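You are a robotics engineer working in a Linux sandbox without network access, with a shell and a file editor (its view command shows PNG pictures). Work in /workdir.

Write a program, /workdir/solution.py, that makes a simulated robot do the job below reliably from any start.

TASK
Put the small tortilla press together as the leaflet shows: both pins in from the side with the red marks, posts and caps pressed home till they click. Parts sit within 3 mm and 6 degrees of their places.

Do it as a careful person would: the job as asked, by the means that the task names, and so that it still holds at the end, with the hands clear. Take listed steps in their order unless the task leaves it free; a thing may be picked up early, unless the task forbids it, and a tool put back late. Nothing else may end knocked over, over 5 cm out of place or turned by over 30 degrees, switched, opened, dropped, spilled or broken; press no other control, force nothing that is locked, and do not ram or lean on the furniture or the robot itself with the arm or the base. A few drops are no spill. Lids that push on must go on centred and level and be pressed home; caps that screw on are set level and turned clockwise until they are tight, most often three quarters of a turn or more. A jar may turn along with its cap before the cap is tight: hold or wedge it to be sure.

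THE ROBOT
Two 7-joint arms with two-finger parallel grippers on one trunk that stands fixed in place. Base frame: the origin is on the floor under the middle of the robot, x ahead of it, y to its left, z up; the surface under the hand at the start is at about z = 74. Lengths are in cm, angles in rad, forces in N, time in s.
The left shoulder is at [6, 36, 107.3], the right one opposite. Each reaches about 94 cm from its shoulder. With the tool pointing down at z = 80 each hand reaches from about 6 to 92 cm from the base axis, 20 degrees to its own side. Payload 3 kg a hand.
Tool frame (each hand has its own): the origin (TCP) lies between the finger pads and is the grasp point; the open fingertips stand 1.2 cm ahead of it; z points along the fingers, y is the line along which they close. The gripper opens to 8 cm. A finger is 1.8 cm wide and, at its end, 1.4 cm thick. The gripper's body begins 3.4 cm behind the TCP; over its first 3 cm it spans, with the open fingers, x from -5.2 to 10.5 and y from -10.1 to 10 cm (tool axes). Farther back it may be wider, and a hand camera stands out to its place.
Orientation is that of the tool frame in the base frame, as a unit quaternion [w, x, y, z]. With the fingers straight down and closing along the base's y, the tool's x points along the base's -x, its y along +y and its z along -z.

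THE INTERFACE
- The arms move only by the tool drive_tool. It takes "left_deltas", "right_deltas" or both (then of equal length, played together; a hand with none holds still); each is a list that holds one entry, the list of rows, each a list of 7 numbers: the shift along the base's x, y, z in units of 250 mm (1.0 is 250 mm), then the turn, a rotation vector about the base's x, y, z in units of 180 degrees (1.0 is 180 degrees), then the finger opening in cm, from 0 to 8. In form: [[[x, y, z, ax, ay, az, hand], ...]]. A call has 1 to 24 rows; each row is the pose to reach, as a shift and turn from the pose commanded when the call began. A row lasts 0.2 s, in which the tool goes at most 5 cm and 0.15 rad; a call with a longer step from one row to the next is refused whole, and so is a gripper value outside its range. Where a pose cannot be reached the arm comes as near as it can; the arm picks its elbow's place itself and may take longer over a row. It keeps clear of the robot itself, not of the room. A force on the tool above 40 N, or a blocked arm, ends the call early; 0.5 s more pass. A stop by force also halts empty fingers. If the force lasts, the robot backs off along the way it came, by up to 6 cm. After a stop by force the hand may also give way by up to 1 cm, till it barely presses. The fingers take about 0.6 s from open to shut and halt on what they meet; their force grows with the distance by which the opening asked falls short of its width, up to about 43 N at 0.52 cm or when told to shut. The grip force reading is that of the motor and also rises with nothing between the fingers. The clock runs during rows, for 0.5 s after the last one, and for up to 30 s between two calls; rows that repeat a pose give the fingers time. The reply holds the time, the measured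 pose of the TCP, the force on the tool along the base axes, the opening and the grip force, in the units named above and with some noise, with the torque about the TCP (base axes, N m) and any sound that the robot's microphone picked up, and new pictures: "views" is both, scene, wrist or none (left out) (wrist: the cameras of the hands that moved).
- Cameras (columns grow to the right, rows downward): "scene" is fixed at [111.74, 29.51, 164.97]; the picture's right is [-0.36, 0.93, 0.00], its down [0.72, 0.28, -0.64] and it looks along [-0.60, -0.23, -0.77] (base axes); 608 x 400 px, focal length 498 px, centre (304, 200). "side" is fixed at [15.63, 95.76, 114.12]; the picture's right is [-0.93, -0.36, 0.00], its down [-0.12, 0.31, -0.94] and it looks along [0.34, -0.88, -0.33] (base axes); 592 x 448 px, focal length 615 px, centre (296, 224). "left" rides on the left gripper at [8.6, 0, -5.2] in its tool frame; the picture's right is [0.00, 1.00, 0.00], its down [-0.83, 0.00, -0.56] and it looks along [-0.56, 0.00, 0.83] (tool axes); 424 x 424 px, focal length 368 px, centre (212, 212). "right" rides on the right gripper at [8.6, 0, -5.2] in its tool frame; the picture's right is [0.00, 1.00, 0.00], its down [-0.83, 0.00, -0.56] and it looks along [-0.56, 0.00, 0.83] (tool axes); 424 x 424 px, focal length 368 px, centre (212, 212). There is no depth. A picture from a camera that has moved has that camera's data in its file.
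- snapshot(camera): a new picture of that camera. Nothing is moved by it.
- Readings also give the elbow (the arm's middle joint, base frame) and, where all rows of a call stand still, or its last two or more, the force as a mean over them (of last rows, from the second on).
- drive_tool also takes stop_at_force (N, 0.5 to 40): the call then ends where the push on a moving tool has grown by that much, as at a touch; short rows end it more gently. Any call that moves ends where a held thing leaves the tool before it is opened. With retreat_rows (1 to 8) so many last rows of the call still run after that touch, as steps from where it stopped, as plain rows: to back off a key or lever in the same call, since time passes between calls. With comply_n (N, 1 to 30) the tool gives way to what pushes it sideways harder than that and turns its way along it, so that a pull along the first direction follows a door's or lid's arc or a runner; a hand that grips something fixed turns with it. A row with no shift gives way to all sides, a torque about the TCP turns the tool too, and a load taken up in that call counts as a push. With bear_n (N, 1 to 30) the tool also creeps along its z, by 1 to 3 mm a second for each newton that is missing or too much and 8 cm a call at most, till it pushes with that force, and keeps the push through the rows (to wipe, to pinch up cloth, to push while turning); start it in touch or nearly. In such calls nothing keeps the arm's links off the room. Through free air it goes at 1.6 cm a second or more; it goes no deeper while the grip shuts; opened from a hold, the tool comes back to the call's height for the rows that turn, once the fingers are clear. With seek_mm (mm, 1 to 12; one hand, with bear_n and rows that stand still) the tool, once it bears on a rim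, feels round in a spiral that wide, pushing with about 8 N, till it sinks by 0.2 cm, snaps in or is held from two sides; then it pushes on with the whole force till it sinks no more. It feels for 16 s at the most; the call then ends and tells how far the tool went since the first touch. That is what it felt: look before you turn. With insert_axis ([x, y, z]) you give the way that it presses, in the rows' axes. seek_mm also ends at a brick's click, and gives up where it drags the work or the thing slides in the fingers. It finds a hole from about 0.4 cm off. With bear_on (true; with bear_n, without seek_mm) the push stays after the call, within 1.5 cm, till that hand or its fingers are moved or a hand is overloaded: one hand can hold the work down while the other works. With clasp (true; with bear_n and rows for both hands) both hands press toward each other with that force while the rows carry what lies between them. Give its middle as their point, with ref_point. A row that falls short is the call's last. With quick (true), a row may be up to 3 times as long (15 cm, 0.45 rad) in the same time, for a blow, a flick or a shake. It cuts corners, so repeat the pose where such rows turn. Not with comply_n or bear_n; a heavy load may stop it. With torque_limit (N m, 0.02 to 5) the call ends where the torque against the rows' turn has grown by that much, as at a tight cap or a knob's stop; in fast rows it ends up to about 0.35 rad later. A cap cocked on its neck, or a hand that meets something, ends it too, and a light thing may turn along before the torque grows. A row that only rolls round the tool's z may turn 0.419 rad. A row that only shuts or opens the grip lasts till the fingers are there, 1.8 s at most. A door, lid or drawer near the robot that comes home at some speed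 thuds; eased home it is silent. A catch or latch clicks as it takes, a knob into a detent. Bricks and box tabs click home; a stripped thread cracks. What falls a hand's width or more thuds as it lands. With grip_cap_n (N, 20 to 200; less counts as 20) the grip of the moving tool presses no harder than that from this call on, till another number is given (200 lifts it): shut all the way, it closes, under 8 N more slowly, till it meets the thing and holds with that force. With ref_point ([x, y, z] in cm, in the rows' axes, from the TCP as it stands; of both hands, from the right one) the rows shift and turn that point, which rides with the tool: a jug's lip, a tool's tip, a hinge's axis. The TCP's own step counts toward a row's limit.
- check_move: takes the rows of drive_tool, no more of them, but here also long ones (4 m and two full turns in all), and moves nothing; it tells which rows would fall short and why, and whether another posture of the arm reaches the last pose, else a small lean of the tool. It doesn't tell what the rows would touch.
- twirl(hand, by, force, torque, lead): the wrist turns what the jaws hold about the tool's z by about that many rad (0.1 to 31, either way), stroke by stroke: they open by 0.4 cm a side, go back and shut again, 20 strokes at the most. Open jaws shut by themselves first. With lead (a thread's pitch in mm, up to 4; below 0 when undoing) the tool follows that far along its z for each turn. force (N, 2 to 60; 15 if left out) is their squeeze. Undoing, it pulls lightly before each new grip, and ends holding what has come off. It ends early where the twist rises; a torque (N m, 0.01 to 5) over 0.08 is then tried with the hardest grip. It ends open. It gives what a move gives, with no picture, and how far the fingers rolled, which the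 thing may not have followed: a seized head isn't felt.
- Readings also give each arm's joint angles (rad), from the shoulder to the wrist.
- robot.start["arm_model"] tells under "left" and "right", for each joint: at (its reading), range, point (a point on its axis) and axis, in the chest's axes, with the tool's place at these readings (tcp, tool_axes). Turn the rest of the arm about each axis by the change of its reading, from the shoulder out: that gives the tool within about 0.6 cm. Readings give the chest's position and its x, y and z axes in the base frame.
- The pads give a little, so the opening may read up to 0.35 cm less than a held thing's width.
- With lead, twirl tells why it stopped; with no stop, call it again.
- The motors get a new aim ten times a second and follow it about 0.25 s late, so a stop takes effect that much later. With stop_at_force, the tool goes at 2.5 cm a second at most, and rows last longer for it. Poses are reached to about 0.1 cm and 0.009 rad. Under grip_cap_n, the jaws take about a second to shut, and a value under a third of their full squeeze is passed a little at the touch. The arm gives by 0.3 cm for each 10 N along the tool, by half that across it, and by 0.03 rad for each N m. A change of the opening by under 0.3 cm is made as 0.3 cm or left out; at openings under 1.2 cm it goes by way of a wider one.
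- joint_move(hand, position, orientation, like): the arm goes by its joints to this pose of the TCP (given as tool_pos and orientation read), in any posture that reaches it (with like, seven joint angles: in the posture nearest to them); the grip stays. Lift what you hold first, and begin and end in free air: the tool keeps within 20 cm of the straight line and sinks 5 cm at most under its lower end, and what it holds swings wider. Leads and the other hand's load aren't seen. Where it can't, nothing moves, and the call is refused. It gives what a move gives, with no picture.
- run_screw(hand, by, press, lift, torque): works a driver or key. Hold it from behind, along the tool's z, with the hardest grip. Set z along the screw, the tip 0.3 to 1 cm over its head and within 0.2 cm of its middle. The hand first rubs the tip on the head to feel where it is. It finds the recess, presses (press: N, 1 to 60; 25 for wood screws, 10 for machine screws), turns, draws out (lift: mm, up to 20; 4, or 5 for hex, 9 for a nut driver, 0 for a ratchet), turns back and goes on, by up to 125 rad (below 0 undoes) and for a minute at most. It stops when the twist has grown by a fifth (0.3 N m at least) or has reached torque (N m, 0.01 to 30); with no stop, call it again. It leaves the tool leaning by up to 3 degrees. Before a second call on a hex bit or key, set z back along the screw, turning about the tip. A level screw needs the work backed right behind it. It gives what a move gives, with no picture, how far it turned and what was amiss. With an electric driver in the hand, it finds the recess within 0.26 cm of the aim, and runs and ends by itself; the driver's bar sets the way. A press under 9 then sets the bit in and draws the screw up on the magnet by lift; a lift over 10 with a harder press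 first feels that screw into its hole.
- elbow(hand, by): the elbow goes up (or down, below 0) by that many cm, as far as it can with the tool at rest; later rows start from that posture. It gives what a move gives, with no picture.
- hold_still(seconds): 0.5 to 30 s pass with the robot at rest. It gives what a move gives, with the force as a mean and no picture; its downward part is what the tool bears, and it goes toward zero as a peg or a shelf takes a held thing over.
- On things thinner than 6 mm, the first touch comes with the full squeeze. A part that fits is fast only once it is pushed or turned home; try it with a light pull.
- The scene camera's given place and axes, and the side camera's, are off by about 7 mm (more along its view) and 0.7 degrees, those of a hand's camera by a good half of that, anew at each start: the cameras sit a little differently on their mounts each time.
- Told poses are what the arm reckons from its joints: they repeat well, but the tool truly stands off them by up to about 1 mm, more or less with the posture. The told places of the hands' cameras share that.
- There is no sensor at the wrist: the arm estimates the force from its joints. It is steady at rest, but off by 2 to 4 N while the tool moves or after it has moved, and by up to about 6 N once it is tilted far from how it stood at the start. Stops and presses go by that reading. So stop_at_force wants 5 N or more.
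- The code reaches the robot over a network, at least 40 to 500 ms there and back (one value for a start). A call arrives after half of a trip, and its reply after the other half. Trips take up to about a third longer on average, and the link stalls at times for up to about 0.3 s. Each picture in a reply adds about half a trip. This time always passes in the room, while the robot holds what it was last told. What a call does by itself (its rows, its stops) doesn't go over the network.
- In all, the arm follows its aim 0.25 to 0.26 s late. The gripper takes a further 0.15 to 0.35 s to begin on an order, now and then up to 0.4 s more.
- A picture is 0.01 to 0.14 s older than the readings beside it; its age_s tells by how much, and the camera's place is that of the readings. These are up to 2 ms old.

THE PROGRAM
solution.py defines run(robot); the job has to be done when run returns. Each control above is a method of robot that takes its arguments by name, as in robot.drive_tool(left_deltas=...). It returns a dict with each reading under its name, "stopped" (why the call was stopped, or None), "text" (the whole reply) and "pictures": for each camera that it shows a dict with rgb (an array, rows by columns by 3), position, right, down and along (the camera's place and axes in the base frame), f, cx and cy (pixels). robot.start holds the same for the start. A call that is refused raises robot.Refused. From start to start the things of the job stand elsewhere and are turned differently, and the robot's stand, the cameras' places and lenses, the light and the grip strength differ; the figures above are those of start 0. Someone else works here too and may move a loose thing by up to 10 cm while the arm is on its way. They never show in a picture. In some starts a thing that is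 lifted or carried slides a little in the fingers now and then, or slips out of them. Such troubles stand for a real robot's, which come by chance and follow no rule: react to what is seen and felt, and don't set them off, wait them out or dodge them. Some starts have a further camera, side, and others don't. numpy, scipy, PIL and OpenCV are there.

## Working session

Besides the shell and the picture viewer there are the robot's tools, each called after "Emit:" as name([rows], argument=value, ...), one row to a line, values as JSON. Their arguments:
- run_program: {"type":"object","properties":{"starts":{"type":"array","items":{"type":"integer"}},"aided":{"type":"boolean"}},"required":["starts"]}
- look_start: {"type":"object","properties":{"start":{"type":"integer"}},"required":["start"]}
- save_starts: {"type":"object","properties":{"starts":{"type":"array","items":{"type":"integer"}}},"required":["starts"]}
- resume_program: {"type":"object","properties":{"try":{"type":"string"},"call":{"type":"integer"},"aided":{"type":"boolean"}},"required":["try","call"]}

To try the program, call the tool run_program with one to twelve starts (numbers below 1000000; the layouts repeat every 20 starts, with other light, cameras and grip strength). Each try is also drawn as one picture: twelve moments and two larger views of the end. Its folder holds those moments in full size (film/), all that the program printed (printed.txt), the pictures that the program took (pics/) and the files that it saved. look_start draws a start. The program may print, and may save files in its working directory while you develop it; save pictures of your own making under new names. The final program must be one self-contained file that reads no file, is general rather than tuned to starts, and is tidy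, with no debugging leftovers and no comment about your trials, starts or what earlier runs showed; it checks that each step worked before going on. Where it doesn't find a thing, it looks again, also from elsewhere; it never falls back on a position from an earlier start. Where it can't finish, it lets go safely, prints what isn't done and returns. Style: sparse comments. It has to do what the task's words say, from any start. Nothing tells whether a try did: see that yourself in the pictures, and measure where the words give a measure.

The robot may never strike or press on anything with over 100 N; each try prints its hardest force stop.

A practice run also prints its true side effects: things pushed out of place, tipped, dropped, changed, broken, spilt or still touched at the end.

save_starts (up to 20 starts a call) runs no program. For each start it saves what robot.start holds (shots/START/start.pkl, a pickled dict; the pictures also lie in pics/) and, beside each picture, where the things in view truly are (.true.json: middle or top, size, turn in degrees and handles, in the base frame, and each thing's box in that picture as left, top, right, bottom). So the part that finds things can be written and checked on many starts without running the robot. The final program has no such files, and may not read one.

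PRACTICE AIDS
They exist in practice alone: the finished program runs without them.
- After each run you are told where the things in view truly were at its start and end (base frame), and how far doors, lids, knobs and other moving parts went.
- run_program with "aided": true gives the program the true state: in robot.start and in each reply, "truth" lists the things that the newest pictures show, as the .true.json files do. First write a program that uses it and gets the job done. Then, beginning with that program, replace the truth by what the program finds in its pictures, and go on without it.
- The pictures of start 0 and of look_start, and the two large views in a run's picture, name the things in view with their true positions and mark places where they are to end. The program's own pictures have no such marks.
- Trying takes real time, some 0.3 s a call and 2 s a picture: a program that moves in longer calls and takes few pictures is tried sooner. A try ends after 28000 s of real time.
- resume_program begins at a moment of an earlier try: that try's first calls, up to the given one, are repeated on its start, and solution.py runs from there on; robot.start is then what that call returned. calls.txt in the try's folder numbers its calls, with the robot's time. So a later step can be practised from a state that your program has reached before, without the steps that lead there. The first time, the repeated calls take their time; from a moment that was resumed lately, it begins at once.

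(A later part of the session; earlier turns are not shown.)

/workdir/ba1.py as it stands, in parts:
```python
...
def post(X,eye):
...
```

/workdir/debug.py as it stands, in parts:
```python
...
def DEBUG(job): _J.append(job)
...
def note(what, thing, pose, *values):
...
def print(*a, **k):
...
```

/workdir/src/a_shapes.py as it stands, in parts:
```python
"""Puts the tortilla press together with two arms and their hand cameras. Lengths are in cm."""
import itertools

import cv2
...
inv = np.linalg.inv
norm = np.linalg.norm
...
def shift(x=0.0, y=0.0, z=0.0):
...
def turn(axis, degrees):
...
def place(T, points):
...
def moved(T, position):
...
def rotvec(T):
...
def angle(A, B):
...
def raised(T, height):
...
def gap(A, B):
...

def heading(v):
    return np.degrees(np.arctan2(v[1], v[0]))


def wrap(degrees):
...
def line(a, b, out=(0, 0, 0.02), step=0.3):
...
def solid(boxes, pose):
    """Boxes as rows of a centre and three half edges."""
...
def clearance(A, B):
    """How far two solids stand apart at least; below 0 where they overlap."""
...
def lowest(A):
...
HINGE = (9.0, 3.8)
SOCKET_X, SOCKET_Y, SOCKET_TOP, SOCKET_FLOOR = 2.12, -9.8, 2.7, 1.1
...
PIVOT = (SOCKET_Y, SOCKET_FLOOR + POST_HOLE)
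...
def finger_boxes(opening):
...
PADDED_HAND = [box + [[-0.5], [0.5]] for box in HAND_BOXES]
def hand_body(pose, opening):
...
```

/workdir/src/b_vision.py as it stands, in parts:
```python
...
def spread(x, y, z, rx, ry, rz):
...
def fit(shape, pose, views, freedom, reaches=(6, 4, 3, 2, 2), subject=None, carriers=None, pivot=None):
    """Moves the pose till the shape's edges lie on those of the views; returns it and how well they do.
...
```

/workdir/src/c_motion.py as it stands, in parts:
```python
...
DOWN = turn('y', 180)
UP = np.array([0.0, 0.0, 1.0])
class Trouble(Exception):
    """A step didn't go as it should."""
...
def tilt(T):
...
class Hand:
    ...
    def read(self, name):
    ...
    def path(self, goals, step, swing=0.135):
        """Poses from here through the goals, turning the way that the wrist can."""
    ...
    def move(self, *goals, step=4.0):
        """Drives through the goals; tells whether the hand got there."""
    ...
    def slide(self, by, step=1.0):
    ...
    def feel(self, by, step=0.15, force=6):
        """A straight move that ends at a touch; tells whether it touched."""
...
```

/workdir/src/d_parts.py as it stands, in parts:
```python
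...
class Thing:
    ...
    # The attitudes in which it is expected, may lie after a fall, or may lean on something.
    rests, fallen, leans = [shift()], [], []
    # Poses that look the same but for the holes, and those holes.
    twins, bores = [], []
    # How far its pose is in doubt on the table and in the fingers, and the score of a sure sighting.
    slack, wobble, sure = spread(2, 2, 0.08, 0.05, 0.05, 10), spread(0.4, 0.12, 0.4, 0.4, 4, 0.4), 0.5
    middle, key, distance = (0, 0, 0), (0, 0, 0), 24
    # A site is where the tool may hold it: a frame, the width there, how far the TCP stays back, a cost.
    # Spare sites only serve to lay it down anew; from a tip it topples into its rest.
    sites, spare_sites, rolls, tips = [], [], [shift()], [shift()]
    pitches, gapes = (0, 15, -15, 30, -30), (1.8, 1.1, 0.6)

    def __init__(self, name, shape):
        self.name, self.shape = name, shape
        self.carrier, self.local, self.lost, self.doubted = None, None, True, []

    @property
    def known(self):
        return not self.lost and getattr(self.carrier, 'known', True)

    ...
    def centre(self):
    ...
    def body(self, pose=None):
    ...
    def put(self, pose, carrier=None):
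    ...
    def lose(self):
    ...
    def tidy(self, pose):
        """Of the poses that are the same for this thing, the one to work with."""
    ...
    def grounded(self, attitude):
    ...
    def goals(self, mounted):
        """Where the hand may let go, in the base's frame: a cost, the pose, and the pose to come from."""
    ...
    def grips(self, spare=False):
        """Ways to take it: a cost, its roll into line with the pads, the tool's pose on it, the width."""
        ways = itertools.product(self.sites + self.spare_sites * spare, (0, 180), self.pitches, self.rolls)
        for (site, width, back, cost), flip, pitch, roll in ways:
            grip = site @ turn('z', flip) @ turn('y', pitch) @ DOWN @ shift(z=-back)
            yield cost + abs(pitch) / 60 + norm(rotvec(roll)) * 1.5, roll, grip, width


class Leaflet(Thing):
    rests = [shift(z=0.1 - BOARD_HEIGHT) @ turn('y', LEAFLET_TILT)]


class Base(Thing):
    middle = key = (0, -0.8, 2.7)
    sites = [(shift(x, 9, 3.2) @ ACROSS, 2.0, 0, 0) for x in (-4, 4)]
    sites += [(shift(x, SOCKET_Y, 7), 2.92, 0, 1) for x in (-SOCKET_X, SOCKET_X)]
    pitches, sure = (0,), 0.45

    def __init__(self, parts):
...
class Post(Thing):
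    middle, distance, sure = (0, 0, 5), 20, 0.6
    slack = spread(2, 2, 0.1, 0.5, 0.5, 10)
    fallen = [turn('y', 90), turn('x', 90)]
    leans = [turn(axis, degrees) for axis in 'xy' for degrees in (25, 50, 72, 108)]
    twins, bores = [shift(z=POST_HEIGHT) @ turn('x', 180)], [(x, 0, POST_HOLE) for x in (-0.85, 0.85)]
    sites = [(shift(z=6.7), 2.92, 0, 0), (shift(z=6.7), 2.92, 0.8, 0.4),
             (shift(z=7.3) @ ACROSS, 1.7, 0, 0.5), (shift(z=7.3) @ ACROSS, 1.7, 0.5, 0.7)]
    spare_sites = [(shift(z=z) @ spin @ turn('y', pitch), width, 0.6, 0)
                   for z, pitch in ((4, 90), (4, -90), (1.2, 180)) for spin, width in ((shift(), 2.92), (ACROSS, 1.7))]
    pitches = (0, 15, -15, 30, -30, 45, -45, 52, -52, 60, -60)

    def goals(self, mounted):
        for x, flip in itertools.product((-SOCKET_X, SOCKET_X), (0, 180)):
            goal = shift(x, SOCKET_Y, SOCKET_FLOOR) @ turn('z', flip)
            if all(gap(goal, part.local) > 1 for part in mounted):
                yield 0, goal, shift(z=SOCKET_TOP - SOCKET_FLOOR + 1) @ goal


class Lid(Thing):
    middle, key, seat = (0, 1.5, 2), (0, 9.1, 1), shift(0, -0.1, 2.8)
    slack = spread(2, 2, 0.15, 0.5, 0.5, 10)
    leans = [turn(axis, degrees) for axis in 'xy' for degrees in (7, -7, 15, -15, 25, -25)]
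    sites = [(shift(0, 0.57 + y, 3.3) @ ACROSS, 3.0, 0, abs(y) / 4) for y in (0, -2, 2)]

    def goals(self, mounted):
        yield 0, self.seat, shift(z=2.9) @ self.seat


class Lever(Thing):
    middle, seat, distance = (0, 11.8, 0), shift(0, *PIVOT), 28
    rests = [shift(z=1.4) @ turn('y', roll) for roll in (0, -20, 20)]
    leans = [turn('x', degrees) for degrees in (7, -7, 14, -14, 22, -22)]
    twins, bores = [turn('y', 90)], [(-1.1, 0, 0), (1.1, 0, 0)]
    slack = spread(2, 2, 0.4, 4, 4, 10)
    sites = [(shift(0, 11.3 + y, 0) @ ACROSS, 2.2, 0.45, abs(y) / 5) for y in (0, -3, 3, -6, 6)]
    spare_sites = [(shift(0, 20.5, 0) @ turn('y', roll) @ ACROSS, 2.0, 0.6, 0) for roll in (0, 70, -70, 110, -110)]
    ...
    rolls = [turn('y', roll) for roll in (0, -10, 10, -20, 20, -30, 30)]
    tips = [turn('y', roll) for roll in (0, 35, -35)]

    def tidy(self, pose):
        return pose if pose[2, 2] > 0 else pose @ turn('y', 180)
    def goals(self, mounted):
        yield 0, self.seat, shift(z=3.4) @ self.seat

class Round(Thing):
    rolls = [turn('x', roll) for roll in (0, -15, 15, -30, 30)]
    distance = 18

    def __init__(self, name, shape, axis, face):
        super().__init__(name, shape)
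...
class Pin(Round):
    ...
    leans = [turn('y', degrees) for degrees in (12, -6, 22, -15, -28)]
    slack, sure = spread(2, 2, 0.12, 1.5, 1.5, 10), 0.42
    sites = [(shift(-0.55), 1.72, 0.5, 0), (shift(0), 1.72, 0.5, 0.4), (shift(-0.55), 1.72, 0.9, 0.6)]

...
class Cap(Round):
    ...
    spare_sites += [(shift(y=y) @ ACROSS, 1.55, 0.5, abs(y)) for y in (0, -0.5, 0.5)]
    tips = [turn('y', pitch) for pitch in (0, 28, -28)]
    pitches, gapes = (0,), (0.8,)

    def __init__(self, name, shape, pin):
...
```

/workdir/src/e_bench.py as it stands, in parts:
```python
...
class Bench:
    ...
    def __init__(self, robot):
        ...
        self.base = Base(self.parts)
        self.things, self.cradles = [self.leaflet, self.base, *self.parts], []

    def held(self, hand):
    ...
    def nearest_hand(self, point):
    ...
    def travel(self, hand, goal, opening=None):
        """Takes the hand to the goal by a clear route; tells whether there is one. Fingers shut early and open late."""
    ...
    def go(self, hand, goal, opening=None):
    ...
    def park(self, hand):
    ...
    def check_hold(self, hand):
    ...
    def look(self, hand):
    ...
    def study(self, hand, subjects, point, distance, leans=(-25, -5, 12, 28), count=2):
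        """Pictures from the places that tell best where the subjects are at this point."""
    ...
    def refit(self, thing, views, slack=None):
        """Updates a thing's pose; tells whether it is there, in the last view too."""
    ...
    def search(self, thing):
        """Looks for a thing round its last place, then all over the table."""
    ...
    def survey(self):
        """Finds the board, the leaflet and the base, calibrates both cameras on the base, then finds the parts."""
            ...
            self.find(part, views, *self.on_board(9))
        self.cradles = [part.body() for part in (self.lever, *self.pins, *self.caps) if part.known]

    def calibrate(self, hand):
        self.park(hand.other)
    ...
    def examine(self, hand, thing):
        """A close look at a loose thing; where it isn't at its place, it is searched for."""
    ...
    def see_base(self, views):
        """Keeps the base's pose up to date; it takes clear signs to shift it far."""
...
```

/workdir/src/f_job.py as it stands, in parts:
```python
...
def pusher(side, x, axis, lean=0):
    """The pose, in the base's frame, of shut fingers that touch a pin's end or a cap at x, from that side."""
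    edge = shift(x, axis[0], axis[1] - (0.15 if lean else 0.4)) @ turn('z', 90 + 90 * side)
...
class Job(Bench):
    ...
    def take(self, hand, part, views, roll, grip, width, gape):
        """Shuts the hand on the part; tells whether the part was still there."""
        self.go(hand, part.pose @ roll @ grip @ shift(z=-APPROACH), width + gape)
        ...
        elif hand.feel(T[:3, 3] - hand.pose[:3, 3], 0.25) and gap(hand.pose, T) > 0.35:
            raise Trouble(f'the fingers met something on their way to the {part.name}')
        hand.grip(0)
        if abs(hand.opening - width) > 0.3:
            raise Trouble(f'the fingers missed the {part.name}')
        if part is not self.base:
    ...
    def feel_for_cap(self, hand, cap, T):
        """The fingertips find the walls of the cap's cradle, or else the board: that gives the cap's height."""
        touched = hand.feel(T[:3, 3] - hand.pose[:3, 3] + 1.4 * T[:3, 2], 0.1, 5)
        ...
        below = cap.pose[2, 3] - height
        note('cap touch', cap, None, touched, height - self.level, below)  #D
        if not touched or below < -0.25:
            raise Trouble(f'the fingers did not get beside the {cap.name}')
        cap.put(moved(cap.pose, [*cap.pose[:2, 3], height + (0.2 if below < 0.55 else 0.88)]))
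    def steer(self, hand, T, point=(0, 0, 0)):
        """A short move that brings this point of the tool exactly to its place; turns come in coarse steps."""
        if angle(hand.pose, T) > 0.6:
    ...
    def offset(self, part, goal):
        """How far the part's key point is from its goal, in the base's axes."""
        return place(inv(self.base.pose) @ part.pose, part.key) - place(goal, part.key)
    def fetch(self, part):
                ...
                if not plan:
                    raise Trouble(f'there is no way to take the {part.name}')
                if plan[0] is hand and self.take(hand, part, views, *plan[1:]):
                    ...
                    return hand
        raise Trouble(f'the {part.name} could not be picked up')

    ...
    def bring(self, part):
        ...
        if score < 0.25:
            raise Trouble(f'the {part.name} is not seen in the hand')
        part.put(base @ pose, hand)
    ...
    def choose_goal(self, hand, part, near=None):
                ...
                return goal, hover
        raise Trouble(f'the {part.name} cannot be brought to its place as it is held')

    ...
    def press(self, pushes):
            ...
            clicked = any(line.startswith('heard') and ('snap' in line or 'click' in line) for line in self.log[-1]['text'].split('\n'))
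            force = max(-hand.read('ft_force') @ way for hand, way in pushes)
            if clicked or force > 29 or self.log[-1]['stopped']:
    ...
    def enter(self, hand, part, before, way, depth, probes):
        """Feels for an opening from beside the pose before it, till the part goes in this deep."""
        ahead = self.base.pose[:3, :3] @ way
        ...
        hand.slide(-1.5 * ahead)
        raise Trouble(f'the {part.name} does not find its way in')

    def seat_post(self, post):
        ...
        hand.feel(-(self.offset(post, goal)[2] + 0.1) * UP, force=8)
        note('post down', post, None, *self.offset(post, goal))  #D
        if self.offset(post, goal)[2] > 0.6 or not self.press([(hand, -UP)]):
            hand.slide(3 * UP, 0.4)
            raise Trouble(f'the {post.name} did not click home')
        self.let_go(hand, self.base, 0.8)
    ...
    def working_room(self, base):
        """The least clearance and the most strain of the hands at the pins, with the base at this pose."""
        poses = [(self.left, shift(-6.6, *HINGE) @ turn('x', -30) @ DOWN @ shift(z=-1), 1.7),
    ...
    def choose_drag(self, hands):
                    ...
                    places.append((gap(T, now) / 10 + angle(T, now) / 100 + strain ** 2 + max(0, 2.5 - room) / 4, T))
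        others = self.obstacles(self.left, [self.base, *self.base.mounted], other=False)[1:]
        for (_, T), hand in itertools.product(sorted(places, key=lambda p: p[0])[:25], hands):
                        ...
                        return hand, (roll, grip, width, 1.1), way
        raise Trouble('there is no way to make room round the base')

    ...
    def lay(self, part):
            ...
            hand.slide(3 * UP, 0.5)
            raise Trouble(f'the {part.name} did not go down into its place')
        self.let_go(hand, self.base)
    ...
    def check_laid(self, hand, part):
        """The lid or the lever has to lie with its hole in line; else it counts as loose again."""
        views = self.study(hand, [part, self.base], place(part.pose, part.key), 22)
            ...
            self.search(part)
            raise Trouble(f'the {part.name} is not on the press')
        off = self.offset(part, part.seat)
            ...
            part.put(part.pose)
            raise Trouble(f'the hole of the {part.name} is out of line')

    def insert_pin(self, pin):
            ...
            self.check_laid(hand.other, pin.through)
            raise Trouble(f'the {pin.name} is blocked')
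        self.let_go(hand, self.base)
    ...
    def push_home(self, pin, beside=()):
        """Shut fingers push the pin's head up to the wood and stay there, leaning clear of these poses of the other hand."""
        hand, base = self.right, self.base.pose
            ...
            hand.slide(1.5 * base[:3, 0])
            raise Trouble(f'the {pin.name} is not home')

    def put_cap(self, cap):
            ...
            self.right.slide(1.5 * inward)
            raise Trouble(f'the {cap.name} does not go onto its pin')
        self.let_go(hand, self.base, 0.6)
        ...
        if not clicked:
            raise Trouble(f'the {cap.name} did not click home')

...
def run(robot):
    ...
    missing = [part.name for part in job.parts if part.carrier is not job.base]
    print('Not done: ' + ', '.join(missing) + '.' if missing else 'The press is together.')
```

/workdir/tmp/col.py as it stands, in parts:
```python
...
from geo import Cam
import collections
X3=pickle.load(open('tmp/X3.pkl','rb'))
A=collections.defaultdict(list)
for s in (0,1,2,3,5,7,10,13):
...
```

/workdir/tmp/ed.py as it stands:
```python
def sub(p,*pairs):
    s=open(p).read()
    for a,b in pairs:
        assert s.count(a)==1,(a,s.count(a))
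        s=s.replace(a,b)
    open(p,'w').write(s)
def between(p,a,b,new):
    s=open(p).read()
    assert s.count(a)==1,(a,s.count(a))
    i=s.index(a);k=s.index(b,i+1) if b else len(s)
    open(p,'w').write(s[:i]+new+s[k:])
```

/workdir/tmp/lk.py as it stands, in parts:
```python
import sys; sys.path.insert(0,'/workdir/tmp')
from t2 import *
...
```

View /workdir/start0/pics/000_scene.png

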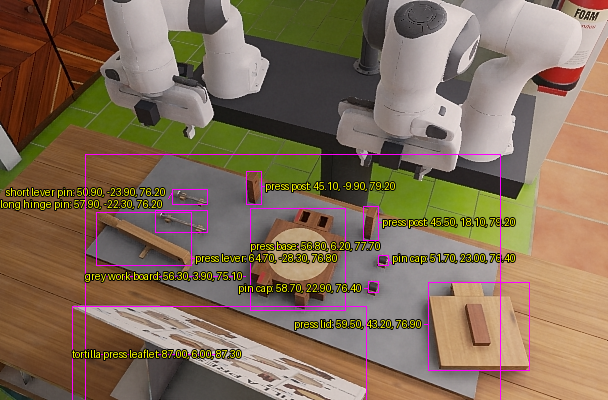

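```bash
cd /workdir && cp -r src old/src_018 && git init -q . 2>/dev/null; git mv -k src/f_job.py src/g_job.py 2>/dev/null; rm -rf .git; [ -f src/f_job.py ] && mv src/f_job.py src/g_job.py
cat > src/f_plans.py <<'EOF'


# ---------------------------------------------------------------- choosing grips and places

APPROACH = 3.5
Pickup = collections.namedtuple('Pickup', 'cost hand roll grip width gape')


def cheapest(options):
    return sorted(options, key=lambda option: option[0])


def leeway(hand, poses, obstacles, opening):
    """The least clearance of the empty hand at these poses; far below 0 where the arm can't take them."""
    if max(map(hand.strain, poses)) >= 1:
        return -9.0
    return min(clearance(hand_body(T, opening), obstacles) for T in poses)


def pusher(side, x, axis, lean=0):
    """The pose, in the base's frame, of shut fingers that touch a pin's end or a cap at x, from that side."""
    edge = shift(x, axis[0], axis[1] - (0.15 if lean else 0.4)) @ turn('z', 90 + 90 * side)
    return edge @ turn('y', -lean) @ DOWN @ shift(0.9, 0, -1.2)


class Planner(Bench):
    def __init__(self, robot):
        super().__init__(robot)
        # After failures, chance varies the choice of grip.
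        self.chance, self.whim = np.random.default_rng(0), 0.0

    def deliveries(self, hand, part, grip, width):
        """Ways to bring a part held like this to its place: a cost, the goal, and the pose to come from."""
        options, obstacles = [], self.obstacles(hand, [part], other=False)
        for cost, goal, hover in part.goals(self.base.mounted) if hand.side in part.sides else ():
            poses = [self.base.pose @ T @ grip for T in (goal, hover)]
            room = leeway(hand, poses, obstacles, width)
            if room > -0.1:
                options.append((cost + max(map(hand.strain, poses)) ** 2 + 1.5 * max(0, 0.3 - room), goal, hover))
        return cheapest(options)

    def pickups(self, part, pose, hands, spare=False):
        """Ways to take a part that lies at this pose, about the cheapest first."""
        options, obstacles = [], self.obstacles(hands[0], [part], other=False)
        for hand, (cost, roll, grip, width) in itertools.product(hands, part.grips(spare)):
            T = pose @ roll @ grip
            if not self.held(hand) and tilt(T) < 62 and hand.strain(T) < 1 and abs((pose @ grip)[2, 1]) < 0.6:
                far = max(0, -hand.sign * (T[1, 3] - self.base.centre[1])) / 40
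                cost += hand.strain(T) ** 2 + far + tilt(T) / 90 + self.whim * self.chance.random()
                options.append((cost, hand, roll, grip, width))
        for cost, hand, roll, grip, width in cheapest(options):
            way = [pose @ roll @ grip @ shift(z=-back) for back in (0, APPROACH / 2, APPROACH)]
            gape = next((g for g in part.gapes if leeway(hand, way, obstacles, width + g) > 0.02), None)
            if gape:
                yield Pickup(cost + (part.gapes[0] - gape) / 3, hand, roll, grip, width, gape)

    def choose_pickup(self, part, hands, pose=None, spare=False):
        """The best way to take the part and then to bring it to its place or, with a spare grip, to lay it down."""
        best, hands = None, [hand for hand in hands if spare or hand.side in part.sides]
        for pickup in self.pickups(part, part.pose if pose is None else pose, hands, spare) if hands else ():
            if best and pickup.cost > best.cost:
                break
            onward = (part.releases(pickup.grip, pickup.width) if spare
                      else self.deliveries(pickup.hand, part, pickup.grip, pickup.width))
            if onward and not (best and best.cost <= pickup.cost + onward[0][0]):
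                best = pickup._replace(cost=pickup.cost + onward[0][0])
        return best

    def free_spots(self, hand, part):
        """Free places on the board for the part in the hand: its pose as it is let go, and as it then lies."""
        grip, board = inv(part.local), moved(self.board.pose, [*self.board.centre[:2], self.level])
        taken = np.concatenate([self.obstacles(hand, other=False)[1:], *self.cradles])
        handy = place(board, [0, sum(h.sign for h in self.hands if h.side in part.sides) * 14, 0])
        for _, release, rest in part.releases(grip, hand.opening)[:3]:
            spots, middle = [], place(rest, part.middle) * [1, 1, 0]
            for x, y, yaw in itertools.product(range(-12, 13, 4), range(-36, 37, 4), range(0, 360, 45)):
                spot = board @ shift(x, y) @ turn('z', yaw) @ shift(*-middle)
                corners = place(inv(board) @ spot @ rest, np.reshape(part.shape.bounds, (-1, 3)))
                strain = hand.strain(spot @ release @ grip)
                if (abs(corners[:, :2]) < (15, 40)).all() and strain < 0.8:
                    far = norm(place(spot, middle) - handy) / 25
                    spots.append((strain ** 2 + far + (0.3 + self.whim) * self.chance.random(), spot))
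            clear = (spot for _, spot in cheapest(spots) if clearance(part.body(spot @ rest), taken) > 3
                     and leeway(hand, [spot @ release @ grip], taken, hand.opening + 1) > 1)
            yield from ((spot @ release, spot @ rest) for spot in itertools.islice(clear, 20))

    def choose_spot(self, hand, part):
        """A free place from which the part can be taken the right way, or else any free place."""
        spots = list(self.free_spots(hand, part))
        if not spots:
            raise Trouble(f'there is no room to lay the {part.name} down')
        local = part.local
        part.lose()
        spot = next((s for s in spots if self.choose_pickup(part, self.hands, s[1])), spots[0])
        part.put(hand.pose @ local, hand)
        return spot

    def working_room(self, base):
        """The least clearance and the most strain of the hands at the pins, with the base at this pose."""
        poses = [(self.left, shift(-6.6, *HINGE) @ turn('x', -34) @ DOWN @ shift(z=-1), 1.7),
                 (self.left, pusher(-1, -5, PIVOT), 0.1), (self.right, pusher(1, 4.6, PIVOT, 20), 0.1)]
        for pin in self.pins:
            poses += [(self.right, shift(x) @ pin.seat @ DOWN @ shift(z=-0.5), 1.7) for x in (3, pin.length + 1)]
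        obstacles = np.concatenate([t.body() for t in (self.leaflet, self.lever) if t.known and t.carrier is None])
        return (min(clearance(hand_body(base @ T, opening), obstacles) for _, T, opening in poses),
                max(hand.strain(base @ T) for hand, T, _ in poses))

    def well_placed(self):
        room, strain = self.working_room(self.base.pose)
        return room > 0.3 and strain < 0.85 and abs(wrap(heading(self.base.pose[:3, 0]) + 90)) < 25

    def base_places(self):
        """Places on the board where both hands can work on the base, its red side to the right hand."""
        now, board, places = self.base.pose, self.board.pose, []
        square, facing = heading(-board[:3, 1]), heading(now[:3, 0])
        yaws = [square, facing] if abs(wrap(facing + 90)) < 20 else [square]
        for x, y, yaw in itertools.product(np.arange(-7, 7.1, 1.0), np.arange(-4.5, 4.6, 1.5), yaws):
            T = shift(*place(board, [x, y, 0])[:2], now[2, 3]) @ turn('z', yaw)
            room, strain = self.working_room(T)
            if room > 0.8 and strain < 0.82:
                places.append((gap(T, now) / 10 + angle(T, now) / 100 + strain ** 2 + max(0, 2.5 - room) / 4, T))
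        return [T for _, T in cheapest(places)[:25]]

    def choose_drag(self, hands):
        """A grip on the base and a way to slide and turn it to a better place, if there is one."""
        now, gape = self.base.pose, 1.1
        others = np.concatenate([self.obstacles(self.left, [self.base, *self.base.mounted], other=False)[1:]])
        on_top = self.obstacles(self.left, [self.base, *self.posts], other=False)
        for T, hand in itertools.product(self.base_places(), hands):
            least = wrap(heading(T[:3, 0]) - heading(now[:3, 0]))
            for by in [least] + [least - np.copysign(360, least)] * int(abs(least) > 120):
                way = [moved(now, now[:3, 3] + (T - now)[:3, 3] * k) for k in np.linspace(0, 1, 6)]
                way += [moved(turn('z', yaw) @ now, T[:3, 3]) for yaw in np.linspace(0, by, int(abs(by) / 10) + 2)[1:]]
                if min(clearance(self.base.body(B), others) for B in way[1:]) < 0.4:
                    continue
                pickups = [Pickup(cost + max(hand.strain(B @ grip) for B in way), hand, roll, grip, width, gape)
                           for cost, roll, grip, width in self.base.grips()]
                for pickup in cheapest(pickups):
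                    if (leeway(hand, [B @ pickup.grip for B in way], others, pickup.width + gape) > 0.02
                            and leeway(hand, [now @ pickup.grip], on_top, pickup.width + gape) > 0.02):
                        return pickup, way
        raise Trouble('there is no way to make room round the base')
EOF
cat > src/g_job.py <<'EOF'


# ---------------------------------------------------------------- the job

X = np.array([1.0, 0.0, 0.0])
RINGS = [(0, 0)] + [(r * np.cos(a), r * np.sin(a)) for r in (1, 2) for a in np.radians([90, 270, 30, 210, 150, 330])]
MOST_FAILURES = 9


class Job(Planner):
    def steer(self, hand, T, point=(0, 0, 0)):
        """A short move that brings this point of the tool exactly to its place; turns come in coarse steps."""
        if angle(hand.pose, T) > 0.6:
            hand.move(T, step=0.8)
        hand.slide(place(T, point) - place(hand.pose, point), 0.5)
        self.check_hold(hand)

    def steer_part(self, hand, part, goal):
        self.steer(hand, self.base.pose @ goal @ inv(part.local), place(part.local, part.key))

    def offset(self, part, goal):
        """How far the part's key point is from its goal, in the base's axes."""
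        return place(inv(self.base.pose) @ part.pose, part.key) - place(goal, part.key)

    def take(self, part, views, pickup):
        """Shuts the hand on the part; tells whether the part was still there."""
        _, hand, roll, grip, width, gape = pickup
        note('take', part, None, hand.side, pickup.cost, tilt(part.pose @ roll @ grip), width, gape)  #D
        self.go(hand, part.pose @ roll @ grip @ shift(z=-APPROACH), width + gape)
        if not self.refit(part, views + [self.look(hand)]):
            self.search(part)
            return False
        T = part.pose @ roll @ grip
        self.steer(hand, T @ shift(z=1.0 - APPROACH))
        if isinstance(part, Cap) and abs(grip[0, 0]) > 0.99:
            self.feel_for_cap(hand, part, T)
            T = part.pose @ roll @ grip
            hand.slide(T[:3, 2] * (T[2, 3] - hand.pose[2, 3]) / T[2, 2])
        elif hand.feel(T[:3, 3] - hand.pose[:3, 3], 0.25) and gap(hand.pose, T) > 0.35:
            raise Trouble(f'the fingers met something on their way to the {part.name}')
        hand.grip(0)
        note('gripped', part, None, hand.opening, width)  #D
        if abs(hand.opening - width) > 0.3:
            raise Trouble(f'the fingers missed the {part.name}')
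        if part is not self.base:
            slip = inv(hand.pose) @ T
            settled = shift(slip[0, 3], 0, slip[2, 3]) @ turn('y', np.degrees(rotvec(slip)[1]))
            part.put(hand.pose @ settled @ inv(grip), hand)
        return True

    def feel_for_cap(self, hand, cap, T):
        """The fingertips find the walls of the cap's cradle, or else the board: that gives the cap's height."""
        touched = hand.feel(T[:3, 3] - hand.pose[:3, 3] + 1.4 * T[:3, 2], 0.1, 5)
        height = lowest(solid(finger_boxes(hand.opening), hand.pose))
        below = cap.pose[2, 3] - height
        note('cap touch', cap, None, touched, height - self.level, below)  #D
        if not touched or below < -0.25:
            raise Trouble(f'the fingers did not get beside the {cap.name}')
        cap.put(moved(cap.pose, [*cap.pose[:2, 3], height + (0.2 if below < 0.55 else 0.88)]))

    def let_go(self, hand, carrier=None, gape=1.0):
        part = self.held(hand)
        if part:
            part.put(part.pose, carrier)
        hand.grip(min(8.0, hand.opening + gape))
        hand.slide(-APPROACH * hand.pose[:3, 2])

    def set_down(self, hand):
        part = self.held(hand)
        self.park(hand.other)
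        release, rest = self.choose_spot(hand, part)
        note('set down', part, rest, release, tilt(release @ inv(part.local)))  #D
        self.go(hand, shift(z=3) @ release @ inv(part.local))
        hand.feel(-3 * UP, 0.2)
        self.let_go(hand)
        part.put(part.tidy(rest))

    def fetch(self, part):
        """Gets the part into a hand that can bring it to its place, if need be by laying it down anew."""
        pickup = None
        for _ in range(7):
            if part.carrier in self.hands:
                if self.deliveries(part.carrier, part, inv(part.local), part.carrier.opening):
                    return part.carrier
                self.set_down(part.carrier)
                pickup = None
            if not part.known:
                self.search(part)
            pickup = self.choose_pickup(part, self.hands) or pickup
            hand = pickup.hand if pickup else self.nearest_hand(part.centre)
            views = self.examine(hand, part)
            if views:
                choices = itertools.product((False, True), (hand, hand.other))
                pickup = next(filter(None, (self.choose_pickup(part, [h], spare=s) for s, h in choices)), None)
                if not pickup:
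                    raise Trouble(f'there is no way to take the {part.name}')
                if pickup.hand is hand and self.take(part, views, pickup):
                    hand.slide(3 * UP, 0.75)
                    self.check_hold(hand)
        raise Trouble(f'the {part.name} could not be picked up')

    def measure_held(self, hand, part, own, views):
        """Fits the part in the hand against the base, in the hand's own view and in those of the other hand."""
        base, steady = self.base.pose, spread(0.02, 0.02, 0.01, 0.01, 0.01, 0.05)
        frames = [fit(self.base.figure, base, [own], steady, (3, 2, 2), self.base)[0]] + [base] * len(views)
        tool, found = inv(base) @ hand.pose, []
        slips = itertools.product((0, -0.6, 0.6), (0, -0.6, 0.6), (0, -8, 8))
        for x, z, pitch in sorted(slips, key=np.count_nonzero):
            first = tool @ shift(x, 0, z) @ turn('y', pitch) @ part.local
            pose, score = fit(part.shape, first, [own, *views], part.wobble, (8, 6, 4, 3, 2, 2), part, frames, tool)
            change = gap(pose, tool @ part.local) + angle(pose, tool @ part.local) / 8
            found.append((0.05 * change - score, score, pose))
            if found[0][1] > 0.6:
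                break
        _, score, pose = cheapest(found)[0]
        note('held', part, base @ pose, score, len(found), inv(tool) @ pose @ inv(part.local))  #D
        if score < 0.25:
            raise Trouble(f'the {part.name} is not seen in the hand')
        part.put(base @ pose, hand)

    def bring(self, part):
        """Holds the part before its place and measures how it stands there; returns the hand and the goal."""
        hand = self.fetch(part)
        self.park(hand.other)
        _, first, hover = self.deliveries(hand, part, inv(part.local), hand.opening)[0]
        self.go(hand, self.base.pose @ hover @ inv(part.local))
        own = self.look(hand)
        views = self.study(hand.other, [part, self.base], place(part.pose, part.key), 19)
        self.park(hand.other)
        self.check_hold(hand)
        self.see_base(views)
        if isinstance(part, Pin):
            self.check_laid(part.through, views)
        self.measure_held(hand, part, own, views)
        part.brought = len(self.log)
        for _, goal, _ in self.deliveries(hand, part, inv(part.local), hand.opening):
            if gap(goal, first) < 3.5 and angle(goal, first) < 60:
                note('goal', part, None, goal)  #D
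                return hand, goal
        raise Trouble(f'the {part.name} cannot be brought to its place as it is held')

    def enter(self, hand, part, before, way, depth, probes):
        """Feels for an opening from beside the pose before it, till the part goes in this deep."""
        axes = self.base.pose[:3, :3]
        for probe in probes:
            self.steer_part(hand, part, shift(*probe) @ before)
            hand.feel((depth + 0.3) * axes @ way, 0.1, 5)
            reached = self.offset(part, before) @ way
            note('probe', part, None, *probe, reached, *hand.read('ft_force'))  #D
            if reached > depth:
                part.put(shift(*-axes @ probe) @ part.pose, hand)
                return
            hand.slide(-reached * axes @ way)
        hand.slide(-1.5 * axes @ way)
        raise Trouble(f'the {part.name} does not find its way in')

    def clicked(self, part):
        lines = [line for reply in self.log[part.brought:] for line in reply['text'].splitlines()]
        return any(line.startswith('heard') and ('snap' in line or 'click' in line) for line in lines)

    def press(self, part, pushes, step):
        """Each hand pushes its way in small steps till the part clicks, and eases off; tells whether it clicked."""
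        force = 0
        for _ in range(int(3.2 / step)):
            if self.clicked(part) or force > 32:
                break
            rows = {}
            for hand, way in pushes:
                poses = hand.line(step * way, 0.07)
                rows.update(hand.rows(poses + poses[-1:] * 2, hand.pose))
            self.log.append(self.robot.drive_tool(**rows))
            force = max(-hand.read('ft_force') @ way for hand, way in pushes)
            if self.log[-1]['stopped']:
                break
        note('press', part, None, self.clicked(part), force, _)  #D
        for hand, way in pushes:
            hand.slide(-0.02 * max(force, 0) * way)
        return self.clicked(part)

    def seat_post(self, post):
        hand, goal = self.bring(post)
        before = shift(z=SOCKET_TOP - SOCKET_FLOOR + 0.3) @ goal
        self.enter(hand, post, before, -UP, 0.9, [(0.1 * x, 0.1 * y, 0) for x, y in RINGS])
        hand.feel(-(self.offset(post, goal)[2] + 0.1) * UP, force=8)
        note('post down', post, None, *self.offset(post, goal))  #D
        down = self.offset(post, goal)[2] < 0.6 or self.clicked(post)
        if not (down and self.press(post, [(hand, -UP)], 0.2)):
            hand.feel(3 * UP, 0.3, 10)
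            raise Trouble(f'the {post.name} did not click home')
        self.let_go(hand, self.base, 0.8)
        post.put(self.base.pose @ goal, self.base)

    def place_base(self):
        hands = sorted(self.hands, key=lambda hand: hand.strain(shift(*self.base.centre) @ DOWN))
        hand = self.choose_drag(hands)[0].hand
        views = self.examine(hand, self.base)
        if views:
            pickup, way = self.choose_drag([hand])
            if self.take(self.base, views, pickup):
                grip = inv(self.base.pose) @ hand.pose
                hand.move(*(B @ grip for B in way[1:]), step=1.0)
                now = hand.pose @ inv(grip)
                self.base.put(shift(*now[:2, 3], way[0][2, 3]) @ turn('z', heading(now[:3, 0])))
                self.let_go(hand)
                self.examine(hand, self.base)

    def lay(self, part):
        hand, goal = self.bring(part)
        probes = [(x, 0, 0) for x in (0, 0.12, -0.12, 0.24, -0.24, 0.36, -0.36)]
        self.enter(hand, part, shift(z=part.rise - 0.3) @ goal, -UP, 1.0, probes)
        hand.feel(-(self.offset(part, goal)[2] + 0.5) * UP)
        note('laid', part, None, *self.offset(part, goal))  #D
        if self.offset(part, goal)[2] > 0.5:
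            hand.slide(3 * UP, 0.5)
            raise Trouble(f'the {part.name} did not go down into its place')
        self.let_go(hand, self.base)
        part.put(self.base.pose @ part.seat, self.base)
        views = self.study(hand, [part, self.base], place(part.pose, part.key), 22)
        self.see_base(views)
        self.check_laid(part, views)

    def check_laid(self, part, views):
        """The lid or the lever has to lie with its hole in line; else it counts as loose again."""
        if not self.refit(part, views, spread(0.5, 0.5, 0.15, 1, 1, 3)):
            part.lose()
            raise Trouble(f'the {part.name} is not on the press')
        off = self.offset(part, part.seat)
        note('checked', part, None, *off, angle(part.local, part.seat))  #D
        if abs(off[1]) > 0.2 or abs(off[2]) > 0.3 or angle(part.local, part.seat) > 3:
            part.put(part.pose)
            raise Trouble(f'the hole of the {part.name} is out of line')

    def on_axis(self, hand, part, reach):
        """Whether a loose pin or cap is seen to sit on its axis already, at most this far out."""
        def near():
            off = self.offset(part, part.seat)
            return part.carrier is None and abs(off[0]) < reach and norm(off[1:]) < 0.6

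        if not part.known:
            self.search(part)
        views = near() and self.examine(hand, part)
        if views:
            self.see_base(views)
        return near()

    def insert_pin(self, pin):
        if not self.on_axis(self.right, pin, pin.length - 2):
            self.thread(pin)
        self.push_home(pin)
        self.right.slide(1.5 * self.base.pose[:3, 0])

    def thread(self, pin):
        hand, goal = self.bring(pin)
        inward, before = -self.base.pose[:3, 0], moved(goal, place(pin.seat, [0.45 - pin.length, 0, 0]))
        self.enter(hand, pin, before, -X, 0.95, [(0, 0.18 * y, 0.18 * z) for y, z in RINGS])
        for _ in range(3):
            if self.offset(pin, goal)[0] > 0.25 and hand.opening > 1:
                hand.feel(self.offset(pin, goal)[0] * inward, 0.15, 7)
        note('pin in', pin, None, *self.offset(pin, goal))  #D
        if self.offset(pin, goal)[0] > 0.5 and hand.opening > 1:
            hand.slide((self.offset(pin, before)[0] - 1) * inward, 0.4)
            raise Trouble(f'the {pin.name} is blocked')
        self.let_go(hand)

    def push_home(self, pin, beside=()):
        """Shut fingers push the pin's head up to the wood and stay there, leaning clear of these poses of the other hand."""
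        hand, base = self.right, self.base.pose
        for lean in (0, 20, 30):
            home = base @ pusher(1, pin.face + 1.6, pin.axis, lean)
            if all(clearance(hand_body(home, 0.1), solid(PADDED_HAND, T)) > 0.3 for T in beside):
                break
        out = max(0, self.offset(pin, pin.seat)[0]) + 0.7
        self.go(hand, shift(*out * base[:3, 0]) @ home, 0.0)
        touched = hand.feel(home[:3, 3] - hand.pose[:3, 3] - 0.6 * base[:3, 0], 0.1)
        short = (hand.pose - home)[:3, 3] @ base[:3, 0]
        note('home', pin, None, touched, short, lean)  #D
        pin.put(base @ pin.seat @ shift(-short), self.base)
        if not touched or abs(short) > 0.35:
            pin.put(pin.pose)
            hand.slide(1.5 * base[:3, 0])
            raise Trouble(f'the {pin.name} is not home')

    def put_cap(self, cap):
        """The cap is set on the pin's tip; then the two hands press cap and head toward each other."""
        if self.on_axis(self.left, cap, 1.3):
            self.park(self.left)
            self.push_home(cap.pin, [self.base.pose @ pusher(-1, cap.seat[0, 3] - 0.6, cap.axis)])
        else:
            self.slip_on(cap)
        base, out = self.base.pose, self.offset(cap, cap.seat)[0]
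        inward = base[:3, 0]
        self.go(self.left, base @ pusher(-1, cap.seat[0, 3] + out - 1.6, cap.axis), 0.0)
        self.left.feel(1.6 * inward, 0.1, 5)
        clicked = self.press(cap, [(self.left, inward), (self.right, -inward)], 0.12)
        cap.put(base @ cap.seat, self.base if clicked else None)
        self.left.slide(-1.5 * inward)
        self.right.slide(0.5 * inward)
        self.right.feel(-1.3 * inward, 0.1, 5)
        note('head', cap, None, (inv(base) @ self.right.pose)[:3, 3])  #D
        self.right.slide(1.5 * inward)
        if not clicked:
            raise Trouble(f'the {cap.name} did not click home')

    def slip_on(self, cap):
        hand, goal = self.bring(cap)
        base = self.base.pose
        inward, before = base[:3, 0], moved(goal, place(cap.seat, [-1.4, 0, 0]))
        self.push_home(cap.pin, [base @ goal @ inv(cap.local), base @ pusher(-1, cap.seat[0, 3] - 0.6, cap.axis)])
        backing = self.right.pose
        for y, z in 0.18 * np.array(RINGS):
            self.steer_part(hand, cap, shift(0, y, z) @ before)
            hand.feel(1.45 * inward, 0.07, 5)
            on = self.offset(cap, before)[0] - (self.right.pose - backing)[:3, 3] @ inward - 0.4
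            note('cap on', cap, None, y, z, on)  #D
            if on > 0.5:
                self.let_go(hand, None, 0.6)
                return
            hand.slide(-0.8 * inward)
        self.right.slide(1.5 * inward)
        raise Trouble(f'the {cap.name} does not go onto its pin')

    def mount(self, part):
        if not self.surveyed:
            self.survey()
        if not self.base.known:
            self.search(self.base)
        for _ in range(3):
            if part not in (*self.posts, self.lever) and not self.well_placed():
                self.empty_hands()
                self.place_base()
        {Post: self.seat_post, Pin: self.insert_pin, Cap: self.put_cap}.get(type(part), self.lay)(part)

    def empty_hands(self, keep=None):
        for hand in self.hands:
            if self.held(hand) not in (None, keep):
                self.set_down(hand)

    def back_off(self):
        for hand in self.hands:
            if not self.held(hand) and hand.asked == 0 and hand.opening > 0.5:
                hand.grip(min(8.0, hand.opening + 1))
            if hand.pose[2, 3] < self.level + 12 and not self.travel(hand, raised(hand.pose, self.level + 14)):
                hand.feel(3 * UP, 0.4, 10)

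    def attempt(self, *actions):
        """Runs the actions till one goes wrong; tells whether none did."""
        try:
            for action in actions:
                action()
        except (Trouble, self.robot.Refused) as trouble:
            print(f'Trouble: {trouble}.')
            return False
        return True

    @property
    def missing(self):
        return [part for part in self.parts if part.carrier is not self.base]

    def assemble(self):
        failures = collections.Counter()
        while self.missing and max(failures.values(), default=0) < MOST_FAILURES:
            part = self.missing[0]
            self.whim, regrip = 0.3 * failures[part], failures[part] % 3 == 2
            if not self.attempt(lambda: self.empty_hands(None if regrip else part), lambda: self.mount(part)):
                failures[part] += 1
                self.attempt(self.back_off)

    def clear_away(self):
        for _ in range(3):
            if self.attempt(self.empty_hands, lambda: self.park(self.left), lambda: self.park(self.right)):
                return
            self.attempt(self.back_off)


def run(robot):
    job = Job(robot)
    DEBUG(job)  #D
    job.assemble()
    job.clear_away()
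    print('Not done: ' + ', '.join(part.name for part in job.missing) + '.' if job.missing else 'The press is together.')
EOF
cat > tmp/e1.py <<'EOF'
import sys; sys.path.insert(0,'/workdir/tmp')
from ed import *
sub('src/a_shapes.py',("import itertools\n","import collections\nimport itertools\n"))
sub('src/a_shapes.py',("def heading(v):","def cheapest(options):\n    return sorted(options, key=lambda option: option[0])\n\n\ndef heading(v):"))
sub('src/f_plans.py',("def cheapest(options):\n    return sorted(options, key=lambda option: option[0])\n\n\n",""),
 ("others = np.concatenate([self.obstacles(self.left, [self.base, *self.base.mounted], other=False)[1:]])","others = self.obstacles(self.left, [self.base, *self.base.mounted], other=False)[1:]"))
sub('src/d_parts.py',
("""    # Spare sites only serve to lay it down anew; from a tip it topples into its rest.
    sites, spare_sites, rolls, tips = [], [], [shift()], [shift()]
    pitches, gapes = (0, 15, -15, 30, -30), (1.8, 1.1, 0.6)
""","""    sites, rolls, sides = [], [shift()], ('left', 'right')
    pitches, gapes = (0, 15, -15, 30, -30), (1.8, 1.1, 0.6)
    # Spare sites only serve to lay it down anew, in one of its lays or at a tip from which it topples into that.
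    spare_sites, lays, tips = [], [shift()], (0,)
"""),
("        self.carrier, self.local, self.lost, self.doubted = None, None, True, []\n","        self.carrier, self.local, self.lost, self.doubted, self.brought = None, None, True, [], 0\n"),
("""            yield cost + abs(pitch) / 60 + norm(rotvec(roll)) * 1.5, roll, grip, width
""","""            yield cost + abs(pitch) / 60 + norm(rotvec(roll)) * 1.5, roll, grip, width

    def releases(self, grip, width):
        \"\"\"Ways to lay it on level ground from this grip: a cost, its pose as it is let go, and as it then lies.\"\"\"
        options = []
        for lay, tip in itertools.product(self.lays, self.tips):
            release = self.grounded(turn('y', tip) @ lay)
            drop = max(0, 0.1 - lowest(hand_body(release @ grip, width + 1)))
            if tilt(release @ grip) < 55 and drop < 3:
                cost = drop + tilt(release @ grip) / 90 + abs(tip) / 60
                options.append((cost, shift(z=drop) @ release, self.grounded(lay)))
        return cheapest(options)
"""),
("""    pitches = (0, 15, -15, 30, -30, 45, -45, 52, -52, 60, -60)
""","""    pitches = (0, 15, -15, 30, -30, 45, -45, 52, -52, 60, -60)
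    lays = [shift()] + [turn(axis, degrees) for axis in 'xy' for degrees in (90, -90)]
"""),
("    middle, key, seat = (0, 1.5, 2), (0, 9.1, 1), shift(0, -0.1, 2.8)\n","    middle, key, seat, rise = (0, 1.5, 2), (0, 9.1, 1), shift(0, -0.1, 2.8), 2.9\n"),
("shift(z=2.9) @ self.seat","shift(z=self.rise) @ self.seat"),
("    middle, seat, distance = (0, 11.8, 0), shift(0, *PIVOT), 28\n","    middle, seat, rise, distance = (0, 11.8, 0), shift(0, *PIVOT), 3.4, 28\n"),
("shift(z=3.4) @ self.seat","shift(z=self.rise) @ self.seat"),
("    tips = [turn('y', roll) for roll in (0, 35, -35)]\n","    lays, tips = [shift(), turn('y', 180)], (0, 35, -35)\n"),
("""    distance = 18

""","""    lays, distance = [turn('x', roll) for roll in range(0, 360, 30)], 18

"""),
("    slack, sure = spread(2, 2, 0.12, 1.5, 1.5, 10), 0.42\n","    slack, sure, sides = spread(2, 2, 0.12, 1.5, 1.5, 10), 0.42, ('right',)\n"),
("""    tips = [turn('y', pitch) for pitch in (0, 28, -28)]
    pitches, gapes = (0,), (0.8,)
""","""    pitches, gapes, tips, sides = (0,), (0.8,), (0, 28, -28), ('left',)
"""))
sub('src/e_bench.py',
("        self.things, self.cradles = [self.leaflet, self.base, *self.parts], []\n","        self.things, self.cradles, self.surveyed = [self.leaflet, self.base, *self.parts], [], False\n"),
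("*self.caps) if part.known]\n","*self.caps) if part.known]\n        self.surveyed = True\n"))
EOF
python3 tmp/e1.py && ./build.sh && ls runs/018_start2 && head -c 1500 runs/018_start2/calls.txt; cat tmp/t2.py
```

```text
1718 solution.py
calls.txt
film
film.png
log.txt
looks.pkl
pics
printed.txt
solution.py
1 0.1 s check_move
2 2.4 s drive_tool
3 3.4 s drive_tool
4 3.7 s check_move
5 5.5 s drive_tool
6 6.5 s drive_tool
7 6.8 s check_move
8 9.3 s drive_tool
9 9.5 s check_move
10 12.7 s drive_tool
11 14.3 s drive_tool
12 14.6 s check_move
13 17.3 s drive_tool
14 18.9 s drive_tool
15 19.2 s check_move
16 21.6 s drive_tool
17 25.2 s check_move
18 28.4 s drive_tool
19 29.4 s drive_tool
20 29.7 s check_move
21 32.2 s drive_tool
22 33.1 s drive_tool
23 33.4 s check_move
24 35.5 s drive_tool
25 36.3 s drive_tool
26 36.6 s check_move
27 41.1 s drive_tool
28 42.1 s drive_tool
29 42.7 s check_move
30 46.0 s drive_tool
31 46.2 s check_move
32 49.9 s drive_tool
33 50.8 s drive_tool
34 51.1 s check_move
35 53.6 s drive_tool
36 54.5 s drive_tool
37 54.8 s check_move
38 56.9 s drive_tool
39 57.8 s drive_tool
40 58.1 s check_move
41 62.6 s drive_tool
42 63.5 s drive_tool
43 82.3 s check_move
44 86.2 s drive_tool
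45 86.7 s check_move
46 91.4 s drive_tool
47 92.3 s drive_tool
48 92.6 s check_move
49 96.7 s drive_tool
50 97.6 s drive_tool
51 98.1 s check_move
52 103.1 s drive_tool
53 104.0 s drive_tool
54 104.9 s drive_tool
55 106.4 s drive_tool
56 109.3 s drive_tool
57 111.0 s drive_tool
58 112.7 s drive_tool
59 112.9 s check_move
60 116.2 s drive_tool
61 117.1 s drive_tool
62 117.5 s check_move
63 121.9 s drive_tool
64 122.8 s drive_tool
65 123.2 s check_move
66 123.4 s check_move
67 123.6 s check_move
68 123.9 s check_move
69 128.3 s drive_tool
70 129.2 s drive_tool
71 129.6 s check_move
72 132.import sys,time,pickle,os; sys.path.insert(0,'/workdir')
from devlib import *
G=load();exec(open('/workdir/debug.py').read().replace("open('log.txt', 'w')","__import__('sys').stdout"),G);globals().update({k:v for k,v in G.items() if k!='print'})
def truepose(t):
    T=shift(*t['centre'])@turn('z',t['yaw']);n=t['name']
    return {'press base':T@shift(0,.8,-2.5),'press lid':T@shift(0,-1.53,-1.72),'press post':T@shift(0,0,-4.03),'press lever':T@shift(0,-11.8,0),
      'long hinge pin':T@turn('z',-90)@shift(-5.65),'short lever pin':T@turn('z',-90)@shift(-3.65),'pin cap':T@turn('z',-90),'grey work board':T@turn('z',90),'tortilla press leaflet':T@turn('z',90)@shift(-9.35,0,-13.2)@turn('y',29)}.get(n)
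NAME={BASE:'press base',LID:'press lid',POST:'press post',LEVER:'press lever',LONG_PIN:'long hinge pin',SHORT_PIN:'short lever pin',CAP:'pin cap',BOARD:'grey work board',LEAFLET:'tortilla press leaflet'}
class Fake:
    def __init__(s,n): s.start=pickle.load(open(f'/workdir/shots/{n}/start.pkl','rb'))
def mkjob(s):
    j=Job(Fake(s));G['_J'][:]=[j];return j
def views(j,D,names):
    out=[]
    for n in names:
        p=D['pics'][n];r={**j.robot.start,**p['read'],'pictures':{p['side']:p}};h=getattr(j,p['side'])
        r[h.other.side+'_tool_pos']=h.other.rest[:3,3];j.log.append(r);out.append(View(h,r,j.things))
    return out
if __name__=='__main__':
  G['note']=lambda w,t,p,*v: LAST.append(v)
  for s in map(int,sys.argv[1:]):
    LAST=[];j=mkjob(s);D=pickle.load(open(f'/workdir/runs/004_start{s}/exp3.pkl','rb'));V=views(j,D,['o0','o1','o2','o3']);out=[]
    def rep(t,t0):
        tr=[truepose(x) for x in D['truth'] if x['name']==NAME[t.shape]]
        e=min([(round(float(gap(t.pose,T)),1),round(angle(t.pose,T))) for T in tr]) if t.known and tr else None
        out.append(f"{t.name[:5]} {e} {LAST[-1][0]:.2f}")
    table=(15,-60),(105,80)
    t0=time.time();j.find(j.board,V,*table,cell=.5,yaws=(-20,20),least=.05);rep(j.board,t0)
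    t0=time.time();j.find_setting(V);rep(j.leaflet,t0)
    t0=time.time();j.find(j.base,V,*j.on_board(8),least=.1);rep(j.base,t0)
    for h in j.hands: j.base.put(calibrate(h,views(j,D,[f'{h.side}{i}' for i in(1,2,3,6)]),j.base)[0])
    for t in(j.board,j.leaflet): t0=time.time();j.find_setting(V);rep(t,t0)
    for t in(j.lid,j.lever,*j.posts,*j.pins,*j.caps): t0=time.time();j.find(t,V,*j.on_board(9));rep(t,t0)
    print(s,'; '.join(out))
```

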